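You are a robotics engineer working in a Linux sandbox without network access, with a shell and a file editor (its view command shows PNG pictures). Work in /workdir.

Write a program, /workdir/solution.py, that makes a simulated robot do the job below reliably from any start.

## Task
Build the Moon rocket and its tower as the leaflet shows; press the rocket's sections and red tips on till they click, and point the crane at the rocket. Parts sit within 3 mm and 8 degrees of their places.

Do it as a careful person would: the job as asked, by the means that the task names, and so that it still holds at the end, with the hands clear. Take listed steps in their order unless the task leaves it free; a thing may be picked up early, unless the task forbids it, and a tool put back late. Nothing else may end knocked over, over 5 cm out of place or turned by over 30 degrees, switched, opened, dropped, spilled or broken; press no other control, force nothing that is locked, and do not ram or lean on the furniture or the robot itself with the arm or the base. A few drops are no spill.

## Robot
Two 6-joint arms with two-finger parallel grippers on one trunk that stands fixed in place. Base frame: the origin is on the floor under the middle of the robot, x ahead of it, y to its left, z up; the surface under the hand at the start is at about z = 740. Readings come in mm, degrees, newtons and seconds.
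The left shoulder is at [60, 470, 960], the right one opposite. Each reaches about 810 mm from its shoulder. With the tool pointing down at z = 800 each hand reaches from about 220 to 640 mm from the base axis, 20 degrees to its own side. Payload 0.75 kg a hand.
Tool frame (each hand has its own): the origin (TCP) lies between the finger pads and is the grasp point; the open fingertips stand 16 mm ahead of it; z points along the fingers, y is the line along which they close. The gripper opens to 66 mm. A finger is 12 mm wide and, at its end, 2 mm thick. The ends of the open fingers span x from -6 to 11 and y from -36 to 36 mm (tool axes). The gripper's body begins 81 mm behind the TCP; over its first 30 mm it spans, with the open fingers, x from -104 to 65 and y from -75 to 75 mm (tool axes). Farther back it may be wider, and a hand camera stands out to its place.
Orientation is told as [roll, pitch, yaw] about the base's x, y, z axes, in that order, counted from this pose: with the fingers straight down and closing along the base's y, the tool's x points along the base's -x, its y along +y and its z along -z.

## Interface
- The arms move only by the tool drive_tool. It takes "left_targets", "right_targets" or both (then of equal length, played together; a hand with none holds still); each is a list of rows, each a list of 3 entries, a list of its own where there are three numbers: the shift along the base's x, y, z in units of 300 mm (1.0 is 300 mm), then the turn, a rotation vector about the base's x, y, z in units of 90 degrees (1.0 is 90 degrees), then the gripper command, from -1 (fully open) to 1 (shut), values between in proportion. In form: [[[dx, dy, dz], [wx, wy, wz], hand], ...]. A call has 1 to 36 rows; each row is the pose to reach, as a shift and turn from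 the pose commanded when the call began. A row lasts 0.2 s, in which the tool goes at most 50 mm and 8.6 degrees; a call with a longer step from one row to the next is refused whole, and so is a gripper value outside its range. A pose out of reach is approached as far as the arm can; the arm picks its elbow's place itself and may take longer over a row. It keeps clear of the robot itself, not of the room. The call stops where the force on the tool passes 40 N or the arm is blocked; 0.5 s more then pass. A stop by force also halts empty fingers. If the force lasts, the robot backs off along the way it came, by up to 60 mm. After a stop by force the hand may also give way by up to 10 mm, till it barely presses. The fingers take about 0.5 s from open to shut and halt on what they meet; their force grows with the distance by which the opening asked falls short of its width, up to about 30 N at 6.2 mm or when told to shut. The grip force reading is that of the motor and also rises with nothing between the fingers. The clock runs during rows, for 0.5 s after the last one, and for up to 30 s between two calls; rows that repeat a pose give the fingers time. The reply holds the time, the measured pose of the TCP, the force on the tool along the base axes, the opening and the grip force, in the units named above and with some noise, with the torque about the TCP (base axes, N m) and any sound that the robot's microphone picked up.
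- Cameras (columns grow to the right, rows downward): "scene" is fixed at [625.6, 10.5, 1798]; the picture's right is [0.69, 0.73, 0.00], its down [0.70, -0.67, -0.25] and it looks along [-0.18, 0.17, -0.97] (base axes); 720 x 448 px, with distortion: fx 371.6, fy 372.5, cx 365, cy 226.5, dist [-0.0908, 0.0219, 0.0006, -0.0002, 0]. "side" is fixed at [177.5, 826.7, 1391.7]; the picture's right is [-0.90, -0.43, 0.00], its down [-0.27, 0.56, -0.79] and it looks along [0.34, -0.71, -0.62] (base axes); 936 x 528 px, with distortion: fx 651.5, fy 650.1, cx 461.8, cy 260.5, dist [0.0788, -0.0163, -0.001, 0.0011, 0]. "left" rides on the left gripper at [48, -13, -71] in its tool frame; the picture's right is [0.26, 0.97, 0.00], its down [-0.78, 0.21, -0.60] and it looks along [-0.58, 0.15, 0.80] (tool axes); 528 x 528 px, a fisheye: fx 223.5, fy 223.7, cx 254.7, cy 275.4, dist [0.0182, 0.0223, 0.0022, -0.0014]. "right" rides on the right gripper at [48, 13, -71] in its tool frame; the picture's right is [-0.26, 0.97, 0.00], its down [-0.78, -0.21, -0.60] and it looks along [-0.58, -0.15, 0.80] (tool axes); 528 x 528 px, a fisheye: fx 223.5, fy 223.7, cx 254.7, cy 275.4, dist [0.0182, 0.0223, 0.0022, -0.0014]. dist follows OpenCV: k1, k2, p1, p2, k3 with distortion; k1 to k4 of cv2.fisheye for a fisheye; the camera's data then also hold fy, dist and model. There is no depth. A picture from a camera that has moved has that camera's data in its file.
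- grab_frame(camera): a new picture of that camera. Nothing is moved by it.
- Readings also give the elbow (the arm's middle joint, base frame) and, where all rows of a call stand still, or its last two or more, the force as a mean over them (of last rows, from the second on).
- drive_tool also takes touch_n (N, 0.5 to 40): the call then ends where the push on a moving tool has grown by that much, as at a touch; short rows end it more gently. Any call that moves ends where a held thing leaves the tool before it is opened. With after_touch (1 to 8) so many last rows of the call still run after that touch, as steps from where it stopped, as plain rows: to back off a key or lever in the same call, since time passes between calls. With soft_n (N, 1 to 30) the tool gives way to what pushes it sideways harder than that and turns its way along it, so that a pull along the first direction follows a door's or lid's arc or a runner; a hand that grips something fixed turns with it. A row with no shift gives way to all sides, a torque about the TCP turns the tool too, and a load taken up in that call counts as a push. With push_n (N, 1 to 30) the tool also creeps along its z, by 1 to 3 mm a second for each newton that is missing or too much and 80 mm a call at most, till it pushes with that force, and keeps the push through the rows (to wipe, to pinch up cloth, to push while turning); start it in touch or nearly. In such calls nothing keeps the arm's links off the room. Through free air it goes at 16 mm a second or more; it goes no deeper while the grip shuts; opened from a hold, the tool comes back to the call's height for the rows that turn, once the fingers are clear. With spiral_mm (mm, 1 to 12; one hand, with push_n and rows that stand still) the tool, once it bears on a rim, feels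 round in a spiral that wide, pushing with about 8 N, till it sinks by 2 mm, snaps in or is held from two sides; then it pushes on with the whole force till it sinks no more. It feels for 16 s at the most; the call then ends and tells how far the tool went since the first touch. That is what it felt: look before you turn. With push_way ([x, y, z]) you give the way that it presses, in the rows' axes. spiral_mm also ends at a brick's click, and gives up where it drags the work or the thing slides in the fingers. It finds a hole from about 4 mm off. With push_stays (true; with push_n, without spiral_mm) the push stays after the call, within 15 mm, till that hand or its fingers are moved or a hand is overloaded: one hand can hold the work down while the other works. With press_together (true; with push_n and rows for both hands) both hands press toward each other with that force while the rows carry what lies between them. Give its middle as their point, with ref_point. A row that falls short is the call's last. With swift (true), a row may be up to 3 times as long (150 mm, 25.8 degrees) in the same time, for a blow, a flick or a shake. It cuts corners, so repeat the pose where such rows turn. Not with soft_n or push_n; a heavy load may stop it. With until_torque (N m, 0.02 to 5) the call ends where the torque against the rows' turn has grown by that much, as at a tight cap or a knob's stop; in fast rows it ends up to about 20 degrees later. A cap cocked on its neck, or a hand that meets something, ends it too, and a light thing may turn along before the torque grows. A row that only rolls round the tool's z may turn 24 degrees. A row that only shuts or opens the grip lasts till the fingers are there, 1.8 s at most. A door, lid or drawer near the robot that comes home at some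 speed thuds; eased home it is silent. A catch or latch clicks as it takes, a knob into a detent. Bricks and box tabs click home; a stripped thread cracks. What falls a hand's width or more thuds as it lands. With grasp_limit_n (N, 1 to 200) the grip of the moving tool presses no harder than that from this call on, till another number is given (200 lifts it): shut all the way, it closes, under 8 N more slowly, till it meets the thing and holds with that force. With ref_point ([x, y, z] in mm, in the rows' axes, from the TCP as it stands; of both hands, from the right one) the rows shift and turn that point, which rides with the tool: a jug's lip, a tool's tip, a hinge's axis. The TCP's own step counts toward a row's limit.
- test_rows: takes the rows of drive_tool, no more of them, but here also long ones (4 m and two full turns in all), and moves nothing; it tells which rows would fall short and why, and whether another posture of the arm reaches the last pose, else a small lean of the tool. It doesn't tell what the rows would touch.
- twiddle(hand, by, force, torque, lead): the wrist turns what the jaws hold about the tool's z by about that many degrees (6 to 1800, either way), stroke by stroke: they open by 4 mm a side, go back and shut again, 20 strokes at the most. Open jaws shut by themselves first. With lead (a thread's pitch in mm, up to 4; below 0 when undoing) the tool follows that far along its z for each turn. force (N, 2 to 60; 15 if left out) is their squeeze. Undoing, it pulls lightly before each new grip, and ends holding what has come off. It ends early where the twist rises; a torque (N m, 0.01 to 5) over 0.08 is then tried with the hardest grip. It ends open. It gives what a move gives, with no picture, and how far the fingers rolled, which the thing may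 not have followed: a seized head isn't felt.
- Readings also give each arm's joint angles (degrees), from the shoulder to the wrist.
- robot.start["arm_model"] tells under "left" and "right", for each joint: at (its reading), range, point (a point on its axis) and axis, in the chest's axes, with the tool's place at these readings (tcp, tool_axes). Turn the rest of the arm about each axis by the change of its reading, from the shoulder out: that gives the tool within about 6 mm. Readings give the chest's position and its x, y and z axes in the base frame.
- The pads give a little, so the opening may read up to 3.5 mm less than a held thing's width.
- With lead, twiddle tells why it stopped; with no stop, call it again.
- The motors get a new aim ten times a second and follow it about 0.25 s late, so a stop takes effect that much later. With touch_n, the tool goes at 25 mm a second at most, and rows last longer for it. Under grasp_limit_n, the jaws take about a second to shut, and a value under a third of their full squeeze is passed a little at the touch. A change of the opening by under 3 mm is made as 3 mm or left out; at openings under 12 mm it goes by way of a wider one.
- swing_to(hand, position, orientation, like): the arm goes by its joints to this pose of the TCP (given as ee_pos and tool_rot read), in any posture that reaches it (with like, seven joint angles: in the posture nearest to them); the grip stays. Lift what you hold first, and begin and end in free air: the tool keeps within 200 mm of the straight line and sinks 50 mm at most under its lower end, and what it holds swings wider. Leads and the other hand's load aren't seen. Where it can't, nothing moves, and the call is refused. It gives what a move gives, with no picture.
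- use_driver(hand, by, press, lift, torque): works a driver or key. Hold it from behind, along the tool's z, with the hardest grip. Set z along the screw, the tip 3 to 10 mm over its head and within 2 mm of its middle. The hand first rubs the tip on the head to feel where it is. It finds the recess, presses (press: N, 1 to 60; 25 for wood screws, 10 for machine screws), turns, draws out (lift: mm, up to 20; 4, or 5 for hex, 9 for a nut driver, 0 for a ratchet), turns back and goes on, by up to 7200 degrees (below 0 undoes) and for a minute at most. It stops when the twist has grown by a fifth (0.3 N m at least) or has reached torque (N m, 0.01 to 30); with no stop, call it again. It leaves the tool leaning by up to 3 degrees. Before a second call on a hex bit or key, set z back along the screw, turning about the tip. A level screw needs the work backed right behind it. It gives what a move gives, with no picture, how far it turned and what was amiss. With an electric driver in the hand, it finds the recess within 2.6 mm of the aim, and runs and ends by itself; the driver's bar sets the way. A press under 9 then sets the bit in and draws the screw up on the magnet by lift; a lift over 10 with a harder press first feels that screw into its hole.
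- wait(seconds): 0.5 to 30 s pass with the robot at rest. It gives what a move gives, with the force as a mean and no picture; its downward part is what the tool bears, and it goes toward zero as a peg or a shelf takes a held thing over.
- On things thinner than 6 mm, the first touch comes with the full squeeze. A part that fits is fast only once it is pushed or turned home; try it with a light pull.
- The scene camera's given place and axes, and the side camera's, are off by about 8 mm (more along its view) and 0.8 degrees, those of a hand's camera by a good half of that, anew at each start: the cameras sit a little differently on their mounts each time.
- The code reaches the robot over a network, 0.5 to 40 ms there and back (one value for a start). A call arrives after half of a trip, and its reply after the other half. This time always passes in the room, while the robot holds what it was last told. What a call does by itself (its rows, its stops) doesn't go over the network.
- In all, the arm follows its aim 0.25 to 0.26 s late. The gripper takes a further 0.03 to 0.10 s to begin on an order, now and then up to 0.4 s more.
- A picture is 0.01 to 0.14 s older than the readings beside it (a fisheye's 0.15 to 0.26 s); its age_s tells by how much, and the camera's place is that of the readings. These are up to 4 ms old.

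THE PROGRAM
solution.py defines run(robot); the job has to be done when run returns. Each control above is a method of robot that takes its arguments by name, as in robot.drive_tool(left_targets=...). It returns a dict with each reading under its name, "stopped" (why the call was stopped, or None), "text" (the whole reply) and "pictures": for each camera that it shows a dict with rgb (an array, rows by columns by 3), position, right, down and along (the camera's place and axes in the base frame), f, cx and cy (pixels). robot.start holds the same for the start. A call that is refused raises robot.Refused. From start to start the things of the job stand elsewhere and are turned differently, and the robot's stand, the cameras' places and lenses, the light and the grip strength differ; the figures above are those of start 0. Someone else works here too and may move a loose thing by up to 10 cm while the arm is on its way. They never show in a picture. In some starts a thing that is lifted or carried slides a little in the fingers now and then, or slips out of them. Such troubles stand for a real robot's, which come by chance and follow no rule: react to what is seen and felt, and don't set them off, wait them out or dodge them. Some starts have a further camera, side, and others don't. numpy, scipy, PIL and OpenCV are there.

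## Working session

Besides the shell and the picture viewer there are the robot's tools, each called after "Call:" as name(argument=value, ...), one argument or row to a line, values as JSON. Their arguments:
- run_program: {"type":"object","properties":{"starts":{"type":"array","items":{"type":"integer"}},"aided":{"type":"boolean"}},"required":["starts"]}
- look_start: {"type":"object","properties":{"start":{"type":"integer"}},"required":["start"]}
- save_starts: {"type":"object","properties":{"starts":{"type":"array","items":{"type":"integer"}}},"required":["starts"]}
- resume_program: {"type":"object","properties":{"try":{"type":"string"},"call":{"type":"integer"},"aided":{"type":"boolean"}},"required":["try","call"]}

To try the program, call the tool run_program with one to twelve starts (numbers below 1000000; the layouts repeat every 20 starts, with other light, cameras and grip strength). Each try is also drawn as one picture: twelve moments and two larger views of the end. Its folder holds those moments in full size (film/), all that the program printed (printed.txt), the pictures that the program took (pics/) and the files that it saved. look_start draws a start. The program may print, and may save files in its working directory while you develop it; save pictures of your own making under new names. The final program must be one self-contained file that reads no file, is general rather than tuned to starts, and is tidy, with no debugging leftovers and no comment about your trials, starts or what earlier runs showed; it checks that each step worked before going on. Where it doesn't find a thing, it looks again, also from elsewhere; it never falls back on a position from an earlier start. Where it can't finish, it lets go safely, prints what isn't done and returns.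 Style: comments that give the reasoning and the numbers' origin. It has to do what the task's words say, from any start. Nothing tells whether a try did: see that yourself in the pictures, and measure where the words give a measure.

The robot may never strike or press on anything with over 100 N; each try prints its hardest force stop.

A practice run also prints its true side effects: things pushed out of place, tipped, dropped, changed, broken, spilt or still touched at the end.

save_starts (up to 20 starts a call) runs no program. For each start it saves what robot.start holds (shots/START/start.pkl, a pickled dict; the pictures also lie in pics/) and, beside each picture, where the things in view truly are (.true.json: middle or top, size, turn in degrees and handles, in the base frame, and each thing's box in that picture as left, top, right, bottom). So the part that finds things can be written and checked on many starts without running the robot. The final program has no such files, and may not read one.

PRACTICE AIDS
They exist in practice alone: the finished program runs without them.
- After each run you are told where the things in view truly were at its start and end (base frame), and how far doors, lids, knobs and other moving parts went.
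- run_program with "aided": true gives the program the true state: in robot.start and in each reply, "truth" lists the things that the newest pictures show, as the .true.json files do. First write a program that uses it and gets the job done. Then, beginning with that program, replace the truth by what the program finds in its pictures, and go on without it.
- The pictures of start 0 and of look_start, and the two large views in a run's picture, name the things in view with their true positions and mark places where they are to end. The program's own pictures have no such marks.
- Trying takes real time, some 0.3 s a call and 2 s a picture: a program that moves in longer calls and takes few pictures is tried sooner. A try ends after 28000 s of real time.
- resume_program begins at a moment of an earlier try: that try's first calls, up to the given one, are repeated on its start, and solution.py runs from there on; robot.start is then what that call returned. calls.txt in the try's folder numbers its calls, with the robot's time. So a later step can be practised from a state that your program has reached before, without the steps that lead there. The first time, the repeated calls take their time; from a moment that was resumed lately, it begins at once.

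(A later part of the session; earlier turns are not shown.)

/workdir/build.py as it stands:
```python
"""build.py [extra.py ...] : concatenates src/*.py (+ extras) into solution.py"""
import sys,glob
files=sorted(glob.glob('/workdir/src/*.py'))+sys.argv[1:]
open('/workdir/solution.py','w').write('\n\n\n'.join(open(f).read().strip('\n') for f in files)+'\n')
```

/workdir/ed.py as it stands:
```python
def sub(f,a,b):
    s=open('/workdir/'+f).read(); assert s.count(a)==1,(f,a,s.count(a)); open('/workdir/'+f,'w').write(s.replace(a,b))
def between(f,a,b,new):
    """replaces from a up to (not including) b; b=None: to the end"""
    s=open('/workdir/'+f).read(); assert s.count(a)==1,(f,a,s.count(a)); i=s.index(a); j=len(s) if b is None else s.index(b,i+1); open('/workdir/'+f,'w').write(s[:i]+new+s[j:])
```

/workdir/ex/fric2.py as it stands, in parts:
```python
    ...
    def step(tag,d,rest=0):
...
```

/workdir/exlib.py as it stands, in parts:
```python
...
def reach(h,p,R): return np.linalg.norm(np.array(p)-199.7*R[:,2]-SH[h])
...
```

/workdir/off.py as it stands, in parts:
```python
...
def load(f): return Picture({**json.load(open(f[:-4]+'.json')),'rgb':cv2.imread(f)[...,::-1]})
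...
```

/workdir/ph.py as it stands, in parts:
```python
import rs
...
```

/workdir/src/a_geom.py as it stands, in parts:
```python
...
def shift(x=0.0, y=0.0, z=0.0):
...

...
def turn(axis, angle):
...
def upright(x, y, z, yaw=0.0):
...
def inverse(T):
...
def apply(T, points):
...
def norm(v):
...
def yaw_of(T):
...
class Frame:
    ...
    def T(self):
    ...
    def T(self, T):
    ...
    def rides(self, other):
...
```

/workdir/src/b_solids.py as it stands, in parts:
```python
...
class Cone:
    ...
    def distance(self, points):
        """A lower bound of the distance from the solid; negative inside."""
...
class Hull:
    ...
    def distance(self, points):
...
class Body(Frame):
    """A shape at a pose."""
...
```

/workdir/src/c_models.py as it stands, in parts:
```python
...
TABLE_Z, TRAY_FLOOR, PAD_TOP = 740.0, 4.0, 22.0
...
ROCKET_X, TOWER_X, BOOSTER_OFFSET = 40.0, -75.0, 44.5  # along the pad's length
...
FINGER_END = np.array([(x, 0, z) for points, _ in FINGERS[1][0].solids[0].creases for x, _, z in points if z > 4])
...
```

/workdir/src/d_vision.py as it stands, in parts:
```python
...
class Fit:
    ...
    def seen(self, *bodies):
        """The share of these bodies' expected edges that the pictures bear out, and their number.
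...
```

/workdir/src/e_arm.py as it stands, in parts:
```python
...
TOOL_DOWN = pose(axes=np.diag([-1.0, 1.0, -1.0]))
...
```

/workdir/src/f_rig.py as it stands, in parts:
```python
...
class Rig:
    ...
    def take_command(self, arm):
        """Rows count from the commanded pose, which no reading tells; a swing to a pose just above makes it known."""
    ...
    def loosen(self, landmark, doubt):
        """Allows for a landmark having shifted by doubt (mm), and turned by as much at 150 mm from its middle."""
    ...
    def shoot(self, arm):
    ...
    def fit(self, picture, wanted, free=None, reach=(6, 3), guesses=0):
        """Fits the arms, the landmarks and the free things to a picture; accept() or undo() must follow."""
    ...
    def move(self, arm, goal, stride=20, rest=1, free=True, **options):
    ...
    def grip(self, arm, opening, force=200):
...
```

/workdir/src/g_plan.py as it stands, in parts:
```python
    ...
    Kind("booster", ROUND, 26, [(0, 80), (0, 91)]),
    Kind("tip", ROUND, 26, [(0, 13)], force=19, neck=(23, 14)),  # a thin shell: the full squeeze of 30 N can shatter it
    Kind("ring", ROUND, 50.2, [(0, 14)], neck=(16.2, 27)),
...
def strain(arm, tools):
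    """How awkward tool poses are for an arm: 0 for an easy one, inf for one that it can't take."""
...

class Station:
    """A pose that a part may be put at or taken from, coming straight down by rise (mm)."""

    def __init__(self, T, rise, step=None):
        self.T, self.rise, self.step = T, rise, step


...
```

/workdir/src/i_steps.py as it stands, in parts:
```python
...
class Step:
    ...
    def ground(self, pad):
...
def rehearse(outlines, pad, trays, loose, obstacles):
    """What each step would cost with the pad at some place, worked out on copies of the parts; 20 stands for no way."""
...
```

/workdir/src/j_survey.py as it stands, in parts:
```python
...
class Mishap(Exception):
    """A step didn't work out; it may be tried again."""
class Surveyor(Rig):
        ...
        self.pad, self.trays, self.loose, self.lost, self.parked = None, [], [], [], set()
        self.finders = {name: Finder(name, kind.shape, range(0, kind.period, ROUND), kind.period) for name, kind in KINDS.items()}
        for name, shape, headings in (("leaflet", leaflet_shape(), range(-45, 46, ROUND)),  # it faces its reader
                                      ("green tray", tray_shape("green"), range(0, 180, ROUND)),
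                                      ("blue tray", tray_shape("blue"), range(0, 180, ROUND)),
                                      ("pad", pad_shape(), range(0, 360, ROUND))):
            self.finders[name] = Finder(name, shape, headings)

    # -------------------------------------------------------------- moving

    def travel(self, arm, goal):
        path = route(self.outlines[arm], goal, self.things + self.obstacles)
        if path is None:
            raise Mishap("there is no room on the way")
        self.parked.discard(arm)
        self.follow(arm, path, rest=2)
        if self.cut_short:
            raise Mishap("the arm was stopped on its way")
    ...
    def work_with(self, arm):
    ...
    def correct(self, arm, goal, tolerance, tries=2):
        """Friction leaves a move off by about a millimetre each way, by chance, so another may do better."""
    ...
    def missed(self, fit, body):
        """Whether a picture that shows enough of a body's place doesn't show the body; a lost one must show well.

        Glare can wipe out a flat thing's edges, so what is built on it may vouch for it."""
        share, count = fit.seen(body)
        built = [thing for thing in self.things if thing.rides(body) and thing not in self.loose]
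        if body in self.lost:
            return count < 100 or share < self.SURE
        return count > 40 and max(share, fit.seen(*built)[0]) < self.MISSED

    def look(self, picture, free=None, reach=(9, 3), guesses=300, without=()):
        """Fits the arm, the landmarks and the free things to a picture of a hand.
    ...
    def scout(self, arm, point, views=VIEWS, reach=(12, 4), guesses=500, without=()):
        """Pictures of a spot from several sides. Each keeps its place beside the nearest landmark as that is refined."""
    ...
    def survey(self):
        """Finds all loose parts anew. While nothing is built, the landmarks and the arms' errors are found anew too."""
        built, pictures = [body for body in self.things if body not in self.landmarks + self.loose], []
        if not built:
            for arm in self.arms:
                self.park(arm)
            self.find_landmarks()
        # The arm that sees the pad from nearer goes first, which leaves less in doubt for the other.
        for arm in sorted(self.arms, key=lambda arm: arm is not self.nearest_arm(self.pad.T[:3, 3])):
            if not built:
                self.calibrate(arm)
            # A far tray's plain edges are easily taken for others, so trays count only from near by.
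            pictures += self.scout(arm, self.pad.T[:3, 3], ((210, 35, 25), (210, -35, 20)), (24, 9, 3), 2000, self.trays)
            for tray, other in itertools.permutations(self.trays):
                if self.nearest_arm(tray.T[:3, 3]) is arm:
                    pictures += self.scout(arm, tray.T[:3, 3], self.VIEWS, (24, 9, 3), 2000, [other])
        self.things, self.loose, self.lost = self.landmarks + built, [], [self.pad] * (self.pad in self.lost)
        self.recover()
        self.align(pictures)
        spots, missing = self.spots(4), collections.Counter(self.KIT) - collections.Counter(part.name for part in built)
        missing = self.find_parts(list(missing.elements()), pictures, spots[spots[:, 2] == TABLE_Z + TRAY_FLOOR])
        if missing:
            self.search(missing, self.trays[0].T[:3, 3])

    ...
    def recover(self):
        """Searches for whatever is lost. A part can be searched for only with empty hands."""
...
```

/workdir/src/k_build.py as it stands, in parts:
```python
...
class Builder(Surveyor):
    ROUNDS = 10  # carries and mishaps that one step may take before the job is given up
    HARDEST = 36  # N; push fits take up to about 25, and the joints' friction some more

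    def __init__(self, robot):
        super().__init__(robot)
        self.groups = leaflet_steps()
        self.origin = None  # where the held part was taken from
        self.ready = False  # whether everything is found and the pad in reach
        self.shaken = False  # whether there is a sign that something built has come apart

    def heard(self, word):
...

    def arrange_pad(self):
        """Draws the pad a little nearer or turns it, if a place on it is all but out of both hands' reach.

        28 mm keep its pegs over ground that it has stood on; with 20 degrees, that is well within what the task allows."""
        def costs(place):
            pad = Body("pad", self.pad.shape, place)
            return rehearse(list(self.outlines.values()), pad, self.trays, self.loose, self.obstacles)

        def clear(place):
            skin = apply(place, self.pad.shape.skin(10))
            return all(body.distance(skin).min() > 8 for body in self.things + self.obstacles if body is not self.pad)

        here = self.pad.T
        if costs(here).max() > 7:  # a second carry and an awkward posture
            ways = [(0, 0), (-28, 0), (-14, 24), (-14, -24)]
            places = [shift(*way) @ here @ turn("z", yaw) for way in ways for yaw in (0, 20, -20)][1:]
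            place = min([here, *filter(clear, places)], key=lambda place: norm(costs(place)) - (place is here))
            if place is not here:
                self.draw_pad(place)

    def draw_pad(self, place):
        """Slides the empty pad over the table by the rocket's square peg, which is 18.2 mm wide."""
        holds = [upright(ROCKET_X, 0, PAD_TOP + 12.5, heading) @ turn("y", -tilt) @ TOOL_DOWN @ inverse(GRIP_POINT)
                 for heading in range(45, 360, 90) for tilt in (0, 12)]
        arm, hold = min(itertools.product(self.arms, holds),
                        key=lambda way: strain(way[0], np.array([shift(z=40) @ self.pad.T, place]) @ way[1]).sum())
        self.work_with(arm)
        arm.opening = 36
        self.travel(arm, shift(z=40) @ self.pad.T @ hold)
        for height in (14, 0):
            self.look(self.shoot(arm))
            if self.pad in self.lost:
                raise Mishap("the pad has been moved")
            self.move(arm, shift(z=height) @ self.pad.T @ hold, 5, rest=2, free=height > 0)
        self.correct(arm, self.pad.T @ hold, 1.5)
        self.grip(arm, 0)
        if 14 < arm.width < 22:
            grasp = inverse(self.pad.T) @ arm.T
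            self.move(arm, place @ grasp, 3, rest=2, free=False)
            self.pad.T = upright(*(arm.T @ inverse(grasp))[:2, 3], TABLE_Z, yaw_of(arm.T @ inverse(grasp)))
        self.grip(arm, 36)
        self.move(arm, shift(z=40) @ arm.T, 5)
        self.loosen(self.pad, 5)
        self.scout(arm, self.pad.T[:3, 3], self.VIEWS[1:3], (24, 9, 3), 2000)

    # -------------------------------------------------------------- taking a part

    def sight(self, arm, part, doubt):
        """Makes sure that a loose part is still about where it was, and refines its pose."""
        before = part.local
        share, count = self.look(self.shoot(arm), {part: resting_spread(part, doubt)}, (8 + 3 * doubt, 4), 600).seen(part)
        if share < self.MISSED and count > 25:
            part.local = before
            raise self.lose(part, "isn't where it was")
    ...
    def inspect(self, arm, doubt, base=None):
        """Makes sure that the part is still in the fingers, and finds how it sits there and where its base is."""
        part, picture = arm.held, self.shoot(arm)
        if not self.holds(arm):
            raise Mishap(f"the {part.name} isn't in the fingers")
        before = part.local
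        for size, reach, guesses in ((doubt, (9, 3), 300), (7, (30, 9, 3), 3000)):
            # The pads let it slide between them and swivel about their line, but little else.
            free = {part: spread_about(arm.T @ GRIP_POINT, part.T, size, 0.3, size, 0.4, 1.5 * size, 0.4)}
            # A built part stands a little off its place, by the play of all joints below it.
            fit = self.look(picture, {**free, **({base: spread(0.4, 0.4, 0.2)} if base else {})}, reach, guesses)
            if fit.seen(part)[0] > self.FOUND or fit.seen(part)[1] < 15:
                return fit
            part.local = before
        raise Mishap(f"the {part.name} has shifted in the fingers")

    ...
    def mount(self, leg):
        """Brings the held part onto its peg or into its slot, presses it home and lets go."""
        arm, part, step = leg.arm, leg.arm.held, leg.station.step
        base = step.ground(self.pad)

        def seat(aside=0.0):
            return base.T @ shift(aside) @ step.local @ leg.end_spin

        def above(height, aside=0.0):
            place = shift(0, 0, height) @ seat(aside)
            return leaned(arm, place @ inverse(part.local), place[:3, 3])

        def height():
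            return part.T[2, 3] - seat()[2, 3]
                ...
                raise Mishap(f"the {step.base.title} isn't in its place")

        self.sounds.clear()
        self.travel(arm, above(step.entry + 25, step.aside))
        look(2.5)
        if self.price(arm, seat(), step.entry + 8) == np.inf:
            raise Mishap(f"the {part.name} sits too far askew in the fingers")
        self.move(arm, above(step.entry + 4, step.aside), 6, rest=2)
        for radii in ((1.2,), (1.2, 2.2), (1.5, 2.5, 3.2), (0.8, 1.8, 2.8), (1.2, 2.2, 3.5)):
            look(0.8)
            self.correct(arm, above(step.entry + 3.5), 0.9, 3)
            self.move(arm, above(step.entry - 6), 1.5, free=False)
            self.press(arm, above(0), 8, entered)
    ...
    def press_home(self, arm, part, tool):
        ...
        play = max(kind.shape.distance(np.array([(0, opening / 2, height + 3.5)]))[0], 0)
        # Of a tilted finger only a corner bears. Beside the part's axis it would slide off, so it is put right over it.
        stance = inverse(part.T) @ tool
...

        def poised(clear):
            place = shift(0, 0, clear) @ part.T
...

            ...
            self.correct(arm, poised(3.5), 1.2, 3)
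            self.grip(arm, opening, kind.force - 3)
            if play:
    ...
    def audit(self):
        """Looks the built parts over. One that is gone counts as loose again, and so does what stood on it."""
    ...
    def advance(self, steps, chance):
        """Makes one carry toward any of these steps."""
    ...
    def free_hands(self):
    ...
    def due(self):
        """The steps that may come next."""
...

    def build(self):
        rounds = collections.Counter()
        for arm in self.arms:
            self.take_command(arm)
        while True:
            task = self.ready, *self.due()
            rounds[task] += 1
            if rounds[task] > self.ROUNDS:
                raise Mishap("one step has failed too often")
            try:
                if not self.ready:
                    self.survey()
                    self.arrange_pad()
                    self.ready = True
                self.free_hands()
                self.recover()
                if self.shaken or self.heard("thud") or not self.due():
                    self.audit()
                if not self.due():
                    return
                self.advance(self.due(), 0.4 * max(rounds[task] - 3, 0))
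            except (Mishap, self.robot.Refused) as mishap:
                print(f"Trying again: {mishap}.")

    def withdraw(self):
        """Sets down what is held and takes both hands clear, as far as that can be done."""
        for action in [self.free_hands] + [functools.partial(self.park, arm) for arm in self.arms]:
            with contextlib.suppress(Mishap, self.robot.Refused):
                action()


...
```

```bash
cd /workdir && python - <<'E'
from ed import *
f='src/k_build.py'
sub(f,'''        self.ready = False  # whether everything is found and the pad in reach
''','''        self.arranged = np.eye(4)  # where the pad was when its place was last judged
''')
between(f,'    def arrange_pad(self):','    # -------------------------------------------------------------- taking a part','''    def arrange_pad(self):
        """Draws the empty pad a little nearer or turns it, if a place on it is all but out of both hands' reach.

        It is moved no more than need be, and stays well within the 50 mm and 30 degrees that the task allows."""
        def costs(place):
            pad = Body("pad", self.pad.shape, place)
            return rehearse(list(self.outlines.values()), pad, self.trays, self.loose, self.obstacles)

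        def clear(place):
            skin = apply(place, self.pad.shape.skin(10))
            return all(body.distance(skin).min() > 8 for body in self.things + self.obstacles if body is not self.pad)

        here = self.pad.T
        best = costs(here), here
        # 7 is the cost of a second carry and an awkward posture, 11 that of a third carry as well.
        for bearable, far, angle in (7, 28, 20), (11, 42, 24):
            if best[0].max() > bearable:
                ways = [(0, 0), (-1, 0), (-0.6, 0.8), (-0.6, -0.8)]
                places = [shift(far * x, far * y) @ here @ turn("z", yaw) for x, y in ways for yaw in (0, angle, -angle)][1:]
                rival = min(((costs(place), place) for place in places if clear(place)), key=lambda way: norm(way[0]), default=best)
                best = rival if norm(rival[0]) < norm(best[0]) - 1 else best
        if best[1] is not here:
            self.draw_pad(best[1])
        self.arranged = self.pad.T

    def draw_pad(self, place):
        """Slides the pad over the table by the rocket's square peg, which is 18.2 mm wide."""
        holds = [shift(ROCKET_X) @ on_tiptoe(turn("z", heading) @ turn("y", -tilt) @ TOOL_DOWN, PAD_TOP + 2.5)
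                 for heading in range(45, 360, 90) for tilt in (0, 12, 24, 34, 43)]
        ends = np.array([shift(z=40) @ self.pad.T, place])
        arm, hold = min(itertools.product(self.arms, holds), key=lambda way: strain(way[0], ends @ way[1]).sum() + way[1][2, 2] * 3)
        self.work_with(arm)
        arm.opening = 36
        self.travel(arm, shift(z=40) @ self.pad.T @ hold)
        for height in (14, 0):
            self.look(self.shoot(arm))
            if self.pad in self.lost:
                raise Mishap("the pad has been moved")
            self.move(arm, shift(z=height) @ self.pad.T @ hold, 5, rest=2, free=height > 0)
        self.correct(arm, self.pad.T @ hold, 1.5, 3)
        self.grip(arm, 0)
        grasp, gripped = inverse(self.pad.T) @ arm.T, 14 < arm.width < 22
        if gripped:
            self.move(arm, place @ grasp, 3, rest=2, free=False)
            drawn = arm.T @ inverse(grasp)
            self.pad.T = self.arranged = upright(*drawn[:2, 3], TABLE_Z, yaw_of(drawn))
        self.grip(arm, 36)
        self.move(arm, shift(z=40) @ arm.T, 5)
        self.loosen(self.pad, 5)
        self.scout(arm, self.pad.T[:3, 3], self.VIEWS[1:3], (24, 9, 3), 2000)
        if not gripped or self.pad in self.lost:
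            raise Mishap("the pad didn't come along")

''')
between(f,'''        # Of a tilted finger only a corner bears.''','''        def poised(clear):''','''        stance = on_tiptoe(inverse(part.T) @ tool, height)

''')
sub(f,'self.grip(arm, opening, kind.force - 3)','self.grip(arm, opening, kind.force)')
sub(f,'''        base = step.ground(self.pad)

        def seat''','''        base, offset = step.ground(self.pad), np.zeros(2)

        def seat''')
sub(f,'place = shift(0, 0, height) @ seat(aside)','place = shift(*offset, height) @ seat(aside)')
sub(f,'''        for radii in ((1.2,), (1.2, 2.2), (1.5, 2.5, 3.2), (0.8, 1.8, 2.8), (1.2, 2.2, 3.5)):
            look(0.8)
''','''        # A tall part sways in the fingers when it is stirred, and with its foot hidden its lean is seen a degree or two off.
        # So each further try also lands it a little ahead of the seat or behind it.
        for ahead, *radii in (0, 1.2), (-1.5, 1.2, 2.2), (1.5, 1.2, 2.2), (-3, 1.5, 2.8), (3, 1.5, 2.8), (0, 1.8, 3.5):
            look(0.8)
            offset[:] = ahead * np.cross(arm.T[:3, 1], (0, 0, 1))[:2]
''')
between(f,'    def build(self):','    def withdraw(self):','''    def build(self):
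        rounds, surveyed = collections.Counter(), False
        for arm in self.arms:
            self.take_command(arm)
        while True:
            task = tuple(self.due())
            rounds[task] += 1
            if rounds[task] > self.ROUNDS:
                raise Mishap("one step has failed too often")
            try:
                self.free_hands()
                # When a step keeps failing, one part may have been taken for another.
                surveyed &= rounds[task] != self.ROUNDS // 2
                if not surveyed:
                    self.survey()
                    surveyed = True
                self.recover()
                if self.shaken or self.heard("thud") or not self.due():
                    self.audit()
                if not self.due():
                    return
                if not self.built() and rounds[task] < 5 and norm((self.pad.T - self.arranged)[:3, 3]) > 15:
                    self.arrange_pad()
                self.advance(self.due(), 0.4 * max(rounds[task] - 3, 0))
            except (Mishap, self.robot.Refused) as mishap:
                print(f"Trying again: {mishap}.")

''')
sub(f,'ROUNDS = 10 ','ROUNDS = 12 ')
f='src/j_survey.py'
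sub(f,'''        built, pictures = [body for body in self.things if body not in self.landmarks + self.loose], []
''','''        built, pictures = self.built(), []
''')
sub(f,'''    # -------------------------------------------------------------- moving
''','''    def built(self):
        return [body for body in self.things if body not in self.landmarks + self.loose]

    # -------------------------------------------------------------- moving
''')
sub(f,'''        built = [thing for thing in self.things if thing.rides(body) and thing not in self.loose]
        if body in self.lost:
            return count < 100 or share < self.SURE
        return count > 40 and max(share, fit.seen(*built)[0]) < self.MISSED
''','''        whole = fit.seen(body, *(part for part in self.built() if part.rides(body)))
        if body in self.lost:
            return whole[1] < 100 or max(share, whole[0]) < self.SURE
        return count > 40 and max(share, whole[0]) < self.MISSED
''')
f='src/g_plan.py'
sub(f,'''class Station:''','''def on_tiptoe(tool, height):
    """The tool's pose, shifted for the lowest corners of its fingers to be on the z axis at some height."""
    end = apply(tool, FINGER_END)
    lowest = end[:, 2].min()
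    return shift(*-end[end[:, 2] < lowest + 3, :2].mean(0), height - lowest) @ tool


class Station:''')
sub(f,'force=19, neck=(23, 14)),','force=19, neck=(18, 0)),')
E
grep -n -B12 -A8 "MISHAP" runs/033_start72/log.txt | grep -v "bear\|  move" | cut -c1-180 | head -40; echo; grep -n -B8 -A10 "MISHAP the crane" runs/033_start70/log.txt | cut -c1-190
```

```text
264- 212   464  travel left [426. 102. 887.] [ 1.2 -1.9  0.1] q [-44.  37.  68.  -2.  74. -37.] bias [ 0.1 -0.   0.1  0.   0.1 -0.1]
265- 213   464   look g 0.86/86 b 1.00/51 p 0.95/276 arm [ 0.1 -0.5 -0.3] | booster 0.53/166 [-0.2  0.   0.1 -0.  -0.1 -0. ] part [ 9.4 -2.2 36.8 -0.3 -0.6 -0.7] 
267- 215   466   look g 0.81/75 b 1.00/47 p 0.95/197 arm [ 0.  -0.2 -0.1] | booster 0.59/139 [ 0.2  0.1 -0.  -0.1  0.1  0. ] part [ 7.6  1.1 15.7  0.   0.3  0.4] 
272- 220   473   grip 42.0 -> 41.6 0.1 [-0.   0.1 -0.2]
274- 221   476  CONFIRM
275- 222   476   look g 0.85/89 b 1.00/51 p 0.99/382 arm [ 0.  -0.1  0.3] | booster 0.77/77 [-0.   0.  -0.4 -0.1  0.1  0. ]  
276: 222       MISHAP the booster can't be brought to its place by either hand
277- 222   476  SEARCH
278- 223   481  travel left [416. 398. 950.] [ 1.6 -1.3 -1.8] q [-11.  -1. 114.  -2.  58.  -0.] bias [ 0.1 -0.3  0.3 -0.1  0.   0.2]
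279- 224   481   look g 0.90/176 p 0.63/160 arm [0.1 0.5 1.7]  
280- 225   485  travel left [416. 398. 925.] [0.1 0.  0.5] q [ -7.   2. 115. -11.  56.  48.] bias [ 0.  -0.2  0.2  0.  -0.1  0. ]
281- 226   485   look g 0.89/223 p 0.86/86 arm [ 0.2 -0.   1.1]  
282- 227   490  travel left [416. 398. 925.] [ 0.  -0.1 -1.8] q [-14.   2. 116.   6.  56. -48.] bias [ 0.  -0.1  0.2  0.  -0.  -0. ]
283- 228   490   look g 0.86/224 p 1.00/21 arm [-0.1  0.3  0.6]  
284- 229   494  travel left [416. 398. 905.] [-0.3 -0.5 -0.9] q [-11.  14. 103.  -2.  73.  -0.] bias [ 0.1 -0.1  0.  -0.1  0.1  0.1]

652- 565  1031   move [0.3 0.4 0. ]  F [ 5.9  5.8 -2.1]
653- 566  1031   look b 0.77/244 arm [ 0.   0.  -0.1] | crane 0.75/150 [-1.1 -0.3 -0.3 -0.3  0.   0.4]  
654- 566  1031  MOUNT
655- 568  1041  travel right [ 341.   90. 1023.] [0.3 0.2 0.3] q [  70.   39.   45.  -23.   68. -138.] bias [ 0.   0.   0.   0.  -0.1 -0. ]
656- 569  1041   look g 0.95/142 b 0.94/66 p 0.96/112 arm [ 0.1 -0.1  2.6] | crane 0.55/137 [-0.1  0.1 -0.2  0.1  0.3 -0. ] | tower 0.00/0 [ 0.  0.  0.  0.  0. -0.] part [ 2.  -1.1 39.9  0.6
657- 570  1043   move [-0.1  0.3 -2.6] part [-0.   0.2 13.2 -0.  -0.1 -0.1] F [0.6 3.9 2.6]
658- 571  1043   look g 0.92/151 b 0.94/70 p 0.94/139 arm [-0.2 -0.3 -0.1] | crane 0.48/143 [ 0.1  0.  -0.1  0.  -0.4  0. ] | tower 0.00/0 [0. 0. 0. 0. 0. 0.] part [ 1.4 -0.8 13.5  0.   0.1 
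659- 571  1043   look g 0.94/152 b 0.94/72 p 0.95/138 arm [-0.2 -0.1 -0. ] | crane 0.47/144 [ 0.1  0.  -0.1  0.  -0.5 -0. ] | tower 0.00/0 [0. 0. 0. 0. 0. 0.] part [ 1.3 -0.7 13.5  0.   0.1 
660: 571       MISHAP the crane has shifted in the fingers
661- 571  1043  PUT_AWAY
662- 571  1043  SET_DOWN
663- 573  1060  travel right [361. -29. 789.] [-0.6 -0.6 -1.1] q [45. 56. 59. 30. 78. 66.] bias [ 0.   0.2 -0.4  0.   0.2  0. ]
664- 574  1060   look b 0.80/49 p 0.53/98 arm [-1.3 -1.7 -1.5] | crane 0.72/150 [ 0.   0.1  0.2  0.1 -0.1 -0.1]  
665- 575  1062   move [ 0.1 -0.1  0.4]  F [-5.4 -5.7  1.7]
666- 576  1064   move [0.3 0.5 1.3]  F [-5.8 -5.1  2.5]
667- 577  1065   grip 42.0 -> 42.2 0.1 [ 0.   0.  -0.1]
668- 578  1068   move [-1.6 -0.4 -1.8]  F [ 0.8  1.  -2.1]
669- 579  1068   look b 0.99/79 p 0.51/90 arm [-0.2 -0.1  0.6] | crane 0.72/163 [0.5 0.6 0.  0.  0.  0.1]  
670- 581  1078  travel right [ 280. -520. 1040.] [2.7 0.6 3.2] q [-11. -25. 118.  -3.  87.  -9.] bias [-0.   0.  -0.1  0.   0.   0.1]
```

```bash
cd /workdir && export OMP_NUM_THREADS=1 && python - <<'E'
from ed import *
f='src/k_build.py'
sub(f,'for size, reach, guesses in ((doubt, (9, 3), 300), (7, (30, 9, 3), 3000)):','for size, reach, guesses, least in (doubt, (9, 3), 300, self.FOUND), (7, (30, 9, 3), 3000, self.MISSED):')
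sub(f,'if fit.seen(part)[0] > self.FOUND or fit.seen(part)[1] < 15:','if fit.seen(part)[0] > least or fit.seen(part)[1] < 15:')
E
while pgrep -f ph.py >/dev/null; do sleep 5; done; cat /tmp/ra.txt /tmp/rb.txt | grep -E "BAD|MISSING|MISHAP|Error"; cat /tmp/ra.txt /tmp/rb.txt | grep -c _start;  python - <<'E'
import pickle,numpy as np
R=sum([pickle.load(open('/tmp/ph%s.pkl'%k,'rb')) for k in 'ab'],[])
for n in sorted({r[0] for r in R}):
    T=[r for r in R if r[0]==n and r[1]]; P=sorted([r for r in R if r[0]==n and not r[1]],key=lambda r:-r[2])
    print(n,'true min %.2f'%(min(r[2] for r in T)),'phantom',['%.2f/%.2f%s'%(r[2],r[3],'L'*int(r[4])) for r in P[:4]])
E
python undef.py; python build.py ex/dbg.py
```

```text
Still running in the background as job /tmp/bash_jobs.1000/8113a73b3eb9 (pid 10040).
```

```bash
cd /workdir && pgrep -af ph.py; cat /tmp/ra.txt /tmp/rb.txt | grep -c _start
```

```text
12
```

```bash
cat /tmp/bash_jobs.1000/8113a73b3eb9/stdout /tmp/bash_jobs.1000/8113a73b3eb9/stderr | cut -c1-200
```

```text
16
booster true min 0.69 phantom ['0.60/0.61L', '0.58/0.31L', '0.57/0.85L', '0.51/0.89L']
capsule true min 0.78 phantom ['0.51/0.75L', '0.50/0.62L', '0.49/0.73L', '0.48/0.89L']
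crane true min 0.86 phantom ['0.42/-0.16', '0.38/-0.72', '0.38/-0.61', '0.37/0.68L']
escape true min 0.70 phantom ['0.47/0.60L', '0.42/-1.00L', '0.41/0.12L', '0.33/-0.15L']
fin true min 0.82 phantom ['0.50/-0.78', '0.48/-0.26L', '0.43/-0.23', '0.43/-0.18']
first true min 0.61 phantom ['0.47/0.44L', '0.45/0.13L', '0.44/0.04L', '0.44/0.20L']
ring true min 0.77 phantom ['0.42/-0.00L', '0.41/0.84L', '0.40/0.85L', '0.40/0.89L']
second true min 0.61 phantom ['0.39/0.25L', '0.36/0.24L', '0.35/0.02L', '0.33/0.21L']
tail true min 0.71 phantom ['0.46/0.11L', '0.40/0.42L', '0.39/0.36L', '0.39/0.25L']
third true min 0.74 phantom ['0.55/0.05L', '0.41/0.91L', '0.41/-0.03L', '0.40/0.29L']
tip true min 0.72 phantom ['0.35/-0.69L', '0.27/-0.53L', '0.25/-0.67L', '0.16/-0.83L']
tower true min 0.74 phantom ['0.52/-0.20L', '0.43/0.19L', '0.42/0.13L', '0.40/-0.23L']
undefined []
unused ['least_squares', 'traceback']
self attrs undefined []
long lines [(659, 132), (1325, 150), (1369, 135), (1470, 134), (1706, 132), (2221, 188), (2239, 231), (2257, 149), (2262, 345), (2263, 212), (2268, 237), (2272, 264), (2282, 133), (2291, 169)]
```

```bash
cd /workdir && python build.py ex/dbg.py && python undef.py && wc -l src/* solution.py && ls runs | tail -5
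```

```text
undefined []
unused ['least_squares', 'traceback']
self attrs undefined []
long lines [(661, 132), (1330, 136), (1377, 135), (1479, 134), (1721, 132), (1744, 134), (1875, 132), (1886, 132), (2264, 188), (2282, 231), (2300, 149), (2305, 345), (2306, 212), (2311, 237), (2315, 264), (2325, 133), (2334, 169)]
   126 src/a_geom.py
   183 src/b_solids.py
   107 src/c_models.py
   242 src/d_vision.py
   195 src/e_arm.py
   139 src/f_rig.py
   304 src/g_plan.py
   174 src/h_find.py
    52 src/i_steps.py
   292 src/j_survey.py
   420 src/k_build.py
  2334 solution.py
  4568 total
032_start51
033_start60
033_start64
033_start70
033_start72
```

Call:
run_program(
  starts=[64,73,74,75],
)

```text
start 64: the program ran to its end; ended at 1162 s after 658 calls; force stops 0; side effects: none; picture: runs/035_start64/film.png
truly, at the start (base frame, mm): launch pad middle [494.0, 20.0, 758.0], turned 127.0 degrees; tail section middle [540.0, 345.0, 765.0], turned -90.0 degrees; red tail fin middle [432.0, 334.0, 761.0], turned -90.0 degrees; red tail fin middle [432.0, 239.0, 761.0], turned -90.0 degrees; red tail fin middle [474.0, 334.0, 761.0], turned -90.0 degrees; red tail fin middle [474.0, 239.0, 761.0], turned -90.0 degrees; strap-on booster middle [635.0, 270.0, 797.0], turned -90.0 degrees; tower section middle [677.0, -278.0, 800.0], turned -88.0 degrees; strap-on booster middle [635.0, 210.0, 797.0], turned -90.0 degrees; tower section middle [678.0, -338.0, 800.0], turned -88.0 degrees; yellow crane middle [577.0, -303.0, 759.0], turned -88.0 degrees; first stage middle [632.0, 345.0, 788.0], turned -90.0 degrees; black interstage ring middle [488.0, -206.0, 756.0], turned -88.0 degrees; second stage middle [672.0, -201.0, 776.0], turned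 -88.0 degrees; third stage middle [579.0, -196.0, 767.0], turned -88.0 degrees; silver capsule middle [490.0, -280.0, 761.0], turned -88.0 degrees
truly, at the end (base frame, mm): launch pad middle [483.0, 26.0, 758.0], turned 120.0 degrees; tail section middle [463.0, 61.0, 783.0], turned -105.0 degrees; red tail fin middle [473.0, 100.0, 779.0], turned 75.0 degrees; red tail fin middle [452.0, 21.0, 779.0], turned -104.0 degrees; red tail fin middle [423.0, 71.0, 779.0], turned 165.0 degrees; red tail fin middle [502.0, 50.0, 779.0], turned -15.0 degrees; strap-on booster middle [440.0, 99.0, 815.0], turned -129.0 degrees; tower section middle [520.0, -39.0, 918.0], turned -60.0 degrees; strap-on booster middle [485.0, 22.0, 815.0], turned -126.0 degrees; tower section middle [520.0, -39.0, 818.0], turned -60.0 degrees; yellow crane middle [508.0, -17.0, 977.0], turned 120.0 degrees; first stage middle [463.0, 61.0, 841.0], turned -123.0 degrees; black interstage ring middle [463.0, 61.0, 889.0], turned 51.0 degrees; second stage middle [463.0, 61.0, 925.0], turned -23.0 degrees; third stage middle [463.0, 61.0, 972.0], turned -7.0 degrees; silver capsule middle [463.0, 61.0, 1004.0], turned 44.0 degrees
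Trying again: the arm was stopped on its way.
Trying again: the arm was stopped on its way.
Trying again: the second isn't where it was.
The rocket and its tower are built.

start 73: the program ran to its end; ended at 1409 s after 761 calls; force stops 0; side effects: none; picture: runs/035_start73/film.png
truly, at the start (base frame, mm): launch pad middle [447.0, 64.0, 758.0], turned -52.0 degrees; tail section middle [440.0, 395.0, 765.0], turned -90.0 degrees; red tail fin middle [332.0, 384.0, 761.0], turned -90.0 degrees; red tail fin middle [332.0, 289.0, 761.0], turned -90.0 degrees; red tail fin middle [374.0, 384.0, 761.0], turned -90.0 degrees; red tail fin middle [374.0, 289.0, 761.0], turned -90.0 degrees; strap-on booster middle [535.0, 320.0, 797.0], turned -90.0 degrees; tower section middle [551.0, -230.0, 800.0], turned -89.0 degrees; strap-on booster middle [535.0, 260.0, 797.0], turned -90.0 degrees; tower section middle [551.0, -290.0, 800.0], turned -89.0 degrees; yellow crane middle [454.0, -273.0, 759.0], turned -69.0 degrees; first stage middle [532.0, 395.0, 788.0], turned -90.0 degrees; black interstage ring middle [363.0, -155.0, 756.0], turned -89.0 degrees; second stage middle [547.0, -153.0, 776.0], turned -89.0 degrees; third stage middle [455.0, -146.0, 767.0], turned -89.0 degrees; silver capsule middle [364.0, -229.0, 761.0], turned -89.0 degrees
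truly, at the end (base frame, mm): launch pad middle [447.0, 64.0, 758.0], turned -52.0 degrees; tail section middle [472.0, 32.0, 783.0], turned 174.0 degrees; red tail fin middle [467.0, -8.0, 779.0], turned -96.0 degrees; red tail fin middle [431.0, 37.0, 779.0], turned 173.0 degrees; red tail fin middle [512.0, 28.0, 779.0], turned -7.0 degrees; red tail fin middle [477.0, 73.0, 779.0], turned 83.0 degrees; strap-on booster middle [499.0, -3.0, 815.0], turned -142.0 degrees; tower section middle [401.0, 122.0, 918.0], turned -140.0 degrees; strap-on booster middle [444.0, 67.0, 815.0], turned -120.0 degrees; tower section middle [401.0, 123.0, 818.0], turned -141.0 degrees; yellow crane middle [416.0, 103.0, 977.0], turned -52.0 degrees; first stage middle [472.0, 32.0, 841.0], turned -99.0 degrees; black interstage ring middle [472.0, 32.0, 889.0], turned 9.0 degrees; second stage middle [472.0, 32.0, 925.0], turned -21.0 degrees; third stage middle [472.0, 32.0, 972.0], turned 21.0 degrees; silver capsule middle [472.0, 32.0, 1004.0], turned 50.0 degrees
Trying again: the black ring didn't find its seat.
Trying again: the ring isn't where it was.
The rocket and its tower are built.

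start 74: the program ran to its end; ended at 1057 s after 580 calls; force stops 0; side effects: none; picture: runs/035_start74/film.png
truly, at the start (base frame, mm): launch pad middle [406.0, 132.0, 758.0], turned 77.0 degrees; tail section middle [390.0, 445.0, 765.0], turned -90.0 degrees; red tail fin middle [282.0, 434.0, 761.0], turned -90.0 degrees; red tail fin middle [282.0, 339.0, 761.0], turned -90.0 degrees; red tail fin middle [324.0, 434.0, 761.0], turned -90.0 degrees; red tail fin middle [324.0, 339.0, 761.0], turned -90.0 degrees; strap-on booster middle [485.0, 370.0, 797.0], turned -90.0 degrees; tower section middle [493.0, -191.0, 800.0], turned -94.0 degrees; strap-on booster middle [485.0, 310.0, 797.0], turned -90.0 degrees; tower section middle [489.0, -251.0, 800.0], turned -94.0 degrees; yellow crane middle [392.0, -206.0, 759.0], turned -94.0 degrees; first stage middle [482.0, 445.0, 788.0], turned -90.0 degrees; black interstage ring middle [312.0, -100.0, 756.0], turned -94.0 degrees; second stage middle [495.0, -114.0, 776.0], turned -94.0 degrees; third stage middle [404.0, -99.0, 767.0], turned -94.0 degrees; silver capsule middle [307.0, -174.0, 761.0], turned -94.0 degrees
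truly, at the end (base frame, mm): launch pad middle [406.0, 132.0, 758.0], turned 77.0 degrees; tail section middle [415.0, 171.0, 783.0], turned -148.0 degrees; red tail fin middle [380.0, 149.0, 779.0], turned -148.0 degrees; red tail fin middle [437.0, 136.0, 779.0], turned -58.0 degrees; red tail fin middle [394.0, 206.0, 779.0], turned 122.0 degrees; red tail fin middle [450.0, 193.0, 779.0], turned 32.0 degrees; strap-on booster middle [425.0, 214.0, 815.0], turned 177.0 degrees; tower section middle [389.0, 59.0, 818.0], turned -13.0 degrees; strap-on booster middle [405.0, 128.0, 815.0], turned -162.0 degrees; tower section middle [389.0, 59.0, 918.0], turned -103.0 degrees; yellow crane middle [394.0, 83.0, 977.0], turned 77.0 degrees; first stage middle [415.0, 171.0, 841.0], turned -166.0 degrees; black interstage ring middle [415.0, 171.0, 889.0], turned -84.0 degrees; second stage middle [415.0, 171.0, 925.0], turned 5.0 degrees; third stage middle [415.0, 171.0, 972.0], turned -73.0 degrees; silver capsule middle [415.0, 171.0, 1004.0], turned -37.0 degrees
The rocket and its tower are built.

start 75: the program ran to its end; ended at 1186 s after 642 calls; force stops 0; side effects: none; picture: runs/035_start75/film.png
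truly, at the start (base frame, mm): launch pad middle [395.0, -44.0, 758.0], turned 22.0 degrees; tail section middle [432.0, 307.0, 765.0], turned -92.0 degrees; red tail fin middle [324.0, 300.0, 761.0], turned -92.0 degrees; red tail fin middle [320.0, 205.0, 761.0], turned -92.0 degrees; red tail fin middle [366.0, 298.0, 761.0], turned -92.0 degrees; red tail fin middle [362.0, 203.0, 761.0], turned -92.0 degrees; strap-on booster middle [524.0, 229.0, 797.0], turned -92.0 degrees; tower section middle [560.0, -309.0, 800.0], turned -80.0 degrees; strap-on booster middle [522.0, 169.0, 797.0], turned -92.0 degrees; tower section middle [571.0, -368.0, 800.0], turned -80.0 degrees; yellow crane middle [468.0, -324.0, 759.0], turned -154.0 degrees; first stage middle [524.0, 304.0, 788.0], turned -92.0 degrees; black interstage ring middle [362.0, -267.0, 756.0], turned -80.0 degrees; second stage middle [544.0, -234.0, 776.0], turned -80.0 degrees; third stage middle [452.0, -242.0, 767.0], turned -80.0 degrees; silver capsule middle [375.0, -339.0, 761.0], turned -80.0 degrees
truly, at the end (base frame, mm): launch pad middle [395.0, -44.0, 758.0], turned 22.0 degrees; tail section middle [432.0, -29.0, 783.0], turned 157.0 degrees; red tail fin middle [448.0, 9.0, 779.0], turned 67.0 degrees; red tail fin middle [417.0, -67.0, 779.0], turned -112.0 degrees; red tail fin middle [395.0, -13.0, 779.0], turned 157.0 degrees; red tail fin middle [470.0, -45.0, 779.0], turned -23.0 degrees; strap-on booster middle [392.0, -46.0, 815.0], turned -90.0 degrees; tower section middle [326.0, -73.0, 818.0], turned -67.0 degrees; strap-on booster middle [474.0, -12.0, 815.0], turned -159.0 degrees; tower section middle [326.0, -73.0, 918.0], turned 23.0 degrees; yellow crane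 middle [349.0, -64.0, 977.0], turned 23.0 degrees; first stage middle [432.0, -29.0, 841.0], turned -101.0 degrees; black interstage ring middle [432.0, -29.0, 889.0], turned 30.0 degrees; second stage middle [432.0, -29.0, 925.0], turned -14.0 degrees; third stage middle [432.0, -29.0, 972.0], turned -105.0 degrees; silver capsule middle [432.0, -29.0, 1004.0], turned -165.0 degrees
Trying again: something near the fin has been moved.
Trying again: the ring isn't where it was.
The rocket and its tower are built.
```

View /workdir/runs/035_start64/film.png

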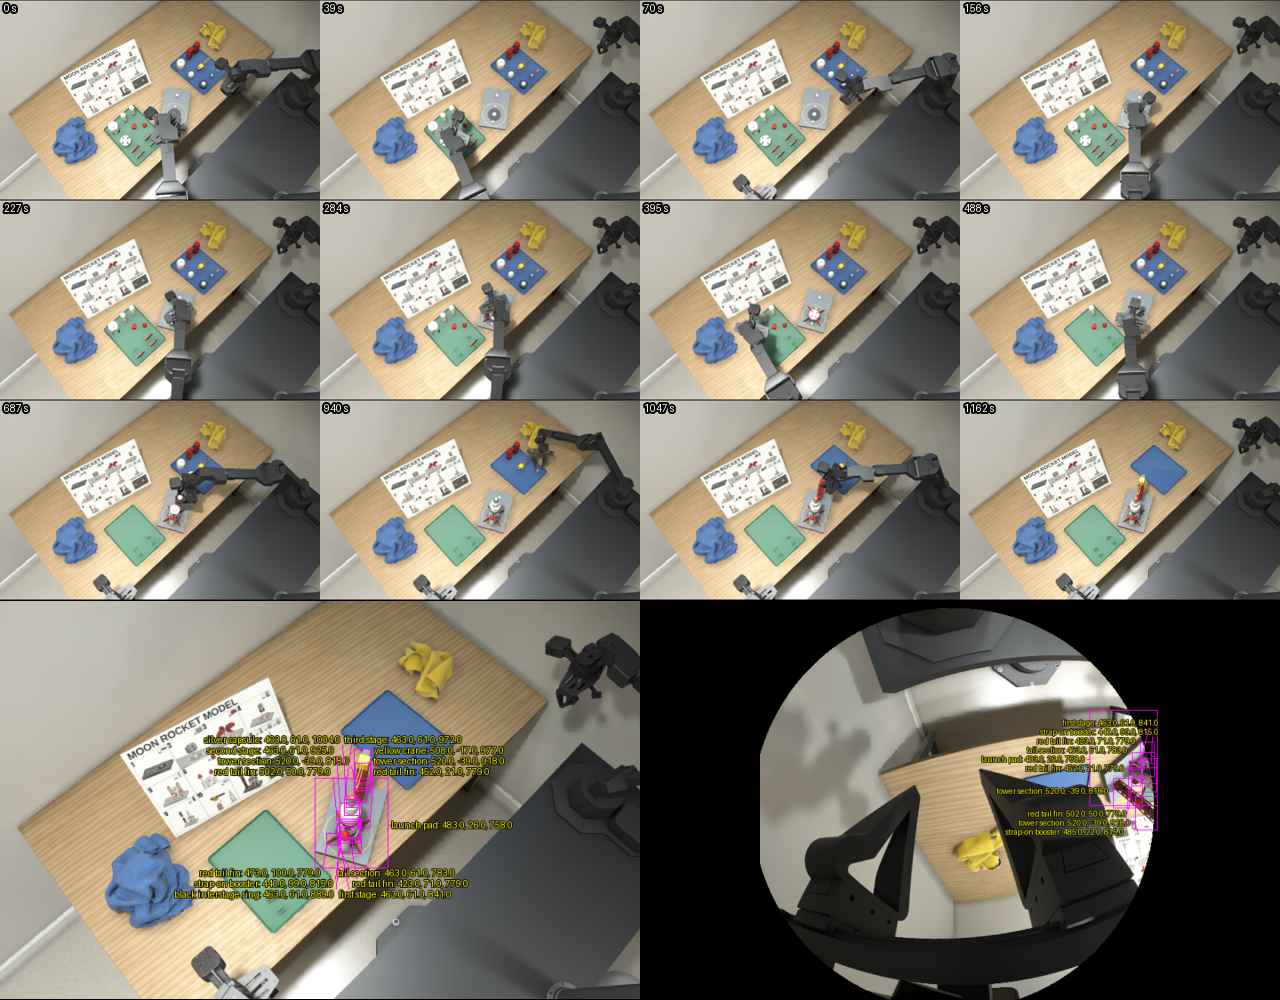

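```bash
cd /workdir && cp -r src old/src_035 && ls runs/035_start64 runs/035_start64/film && for s in 64 73 74 75; do echo == $s; grep -E "MISHAP|PUT_AWAY|DRAW|!!|SEARCH" runs/035_start$s/log.txt | cut -c1-220; done
```

```text
runs/035_start64:
calls.txt
drv.pkl
film
film.png
log.pkl
log.txt
pics
printed.txt
solution.py

runs/035_start64/film:
00_0s.png
01_39s.png
02_70s.png
03_156s.png
04_227s.png
05_284s.png
06_395s.png
07_488s.png
08_687s.png
09_940s.png
10_1047s.png
11_1162s.png
== 64
  34    87  DRAW_PAD
 164         !! ['stopped in row 4 (left hand): the held thing left the tool; the commanded pose is now the measured one']
 164       MISHAP the arm was stopped on its way
 164   346  PUT_AWAY
 166       MISHAP the first has slipped out
 166   349  SEARCH
 186         !! ['stopped in row 4 (left hand): the held thing left the tool; the commanded pose is now the measured one']
 186       MISHAP the arm was stopped on its way
 186   383  PUT_AWAY
 188       MISHAP the first has slipped out
 188   386  SEARCH
 230         !! ['heard: snap']
 305         !! ['heard: snap']
 358         !! ['heard: snap']
 402         !! ['heard: snap']
 410       MISHAP the second isn't where it was
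 410   735  SEARCH
 450         !! ['heard: snap']
 483         !! ['heard: snap']
 522         !! ['heard: snap']
 562         !! ['heard: snap']
== 73
 160         !! ['heard: snap']
 240         !! ['heard: snap']
 279         !! ['heard: snap']
 457       MISHAP the black ring didn't find its seat
 457   822  PUT_AWAY
 475       MISHAP the ring isn't where it was
 475   878  SEARCH
 519         !! ['heard: snap']
 555         !! ['heard: snap']
 591         !! ['heard: snap']
 627         !! ['heard: snap']
 661         !! ['heard: snap']
== 74
 162         !! ['heard: snap']
 251         !! ['heard: snap']
 278         !! ['stopped in row 1 (left hand): the held thing left the tool; the commanded pose is now the measured one']
 285         !! ['heard: snap']
 321         !! ['heard: snap']
 373         !! ['heard: snap']
 412         !! ['heard: snap']
 449         !! ['heard: snap']
 504         !! ['heard: snap']
== 75
  91       MISHAP something near the fin has been moved
  91   226  SEARCH
 179         !! ['heard: snap']
 278         !! ['heard: snap']
 332         !! ['heard: snap']
 342       MISHAP the ring isn't where it was
 342   681  SEARCH
 398         !! ['heard: snap']
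 435         !! ['heard: snap']
 471         !! ['heard: snap']
 511         !! ['heard: snap']
 565         !! ['heard: snap']
```

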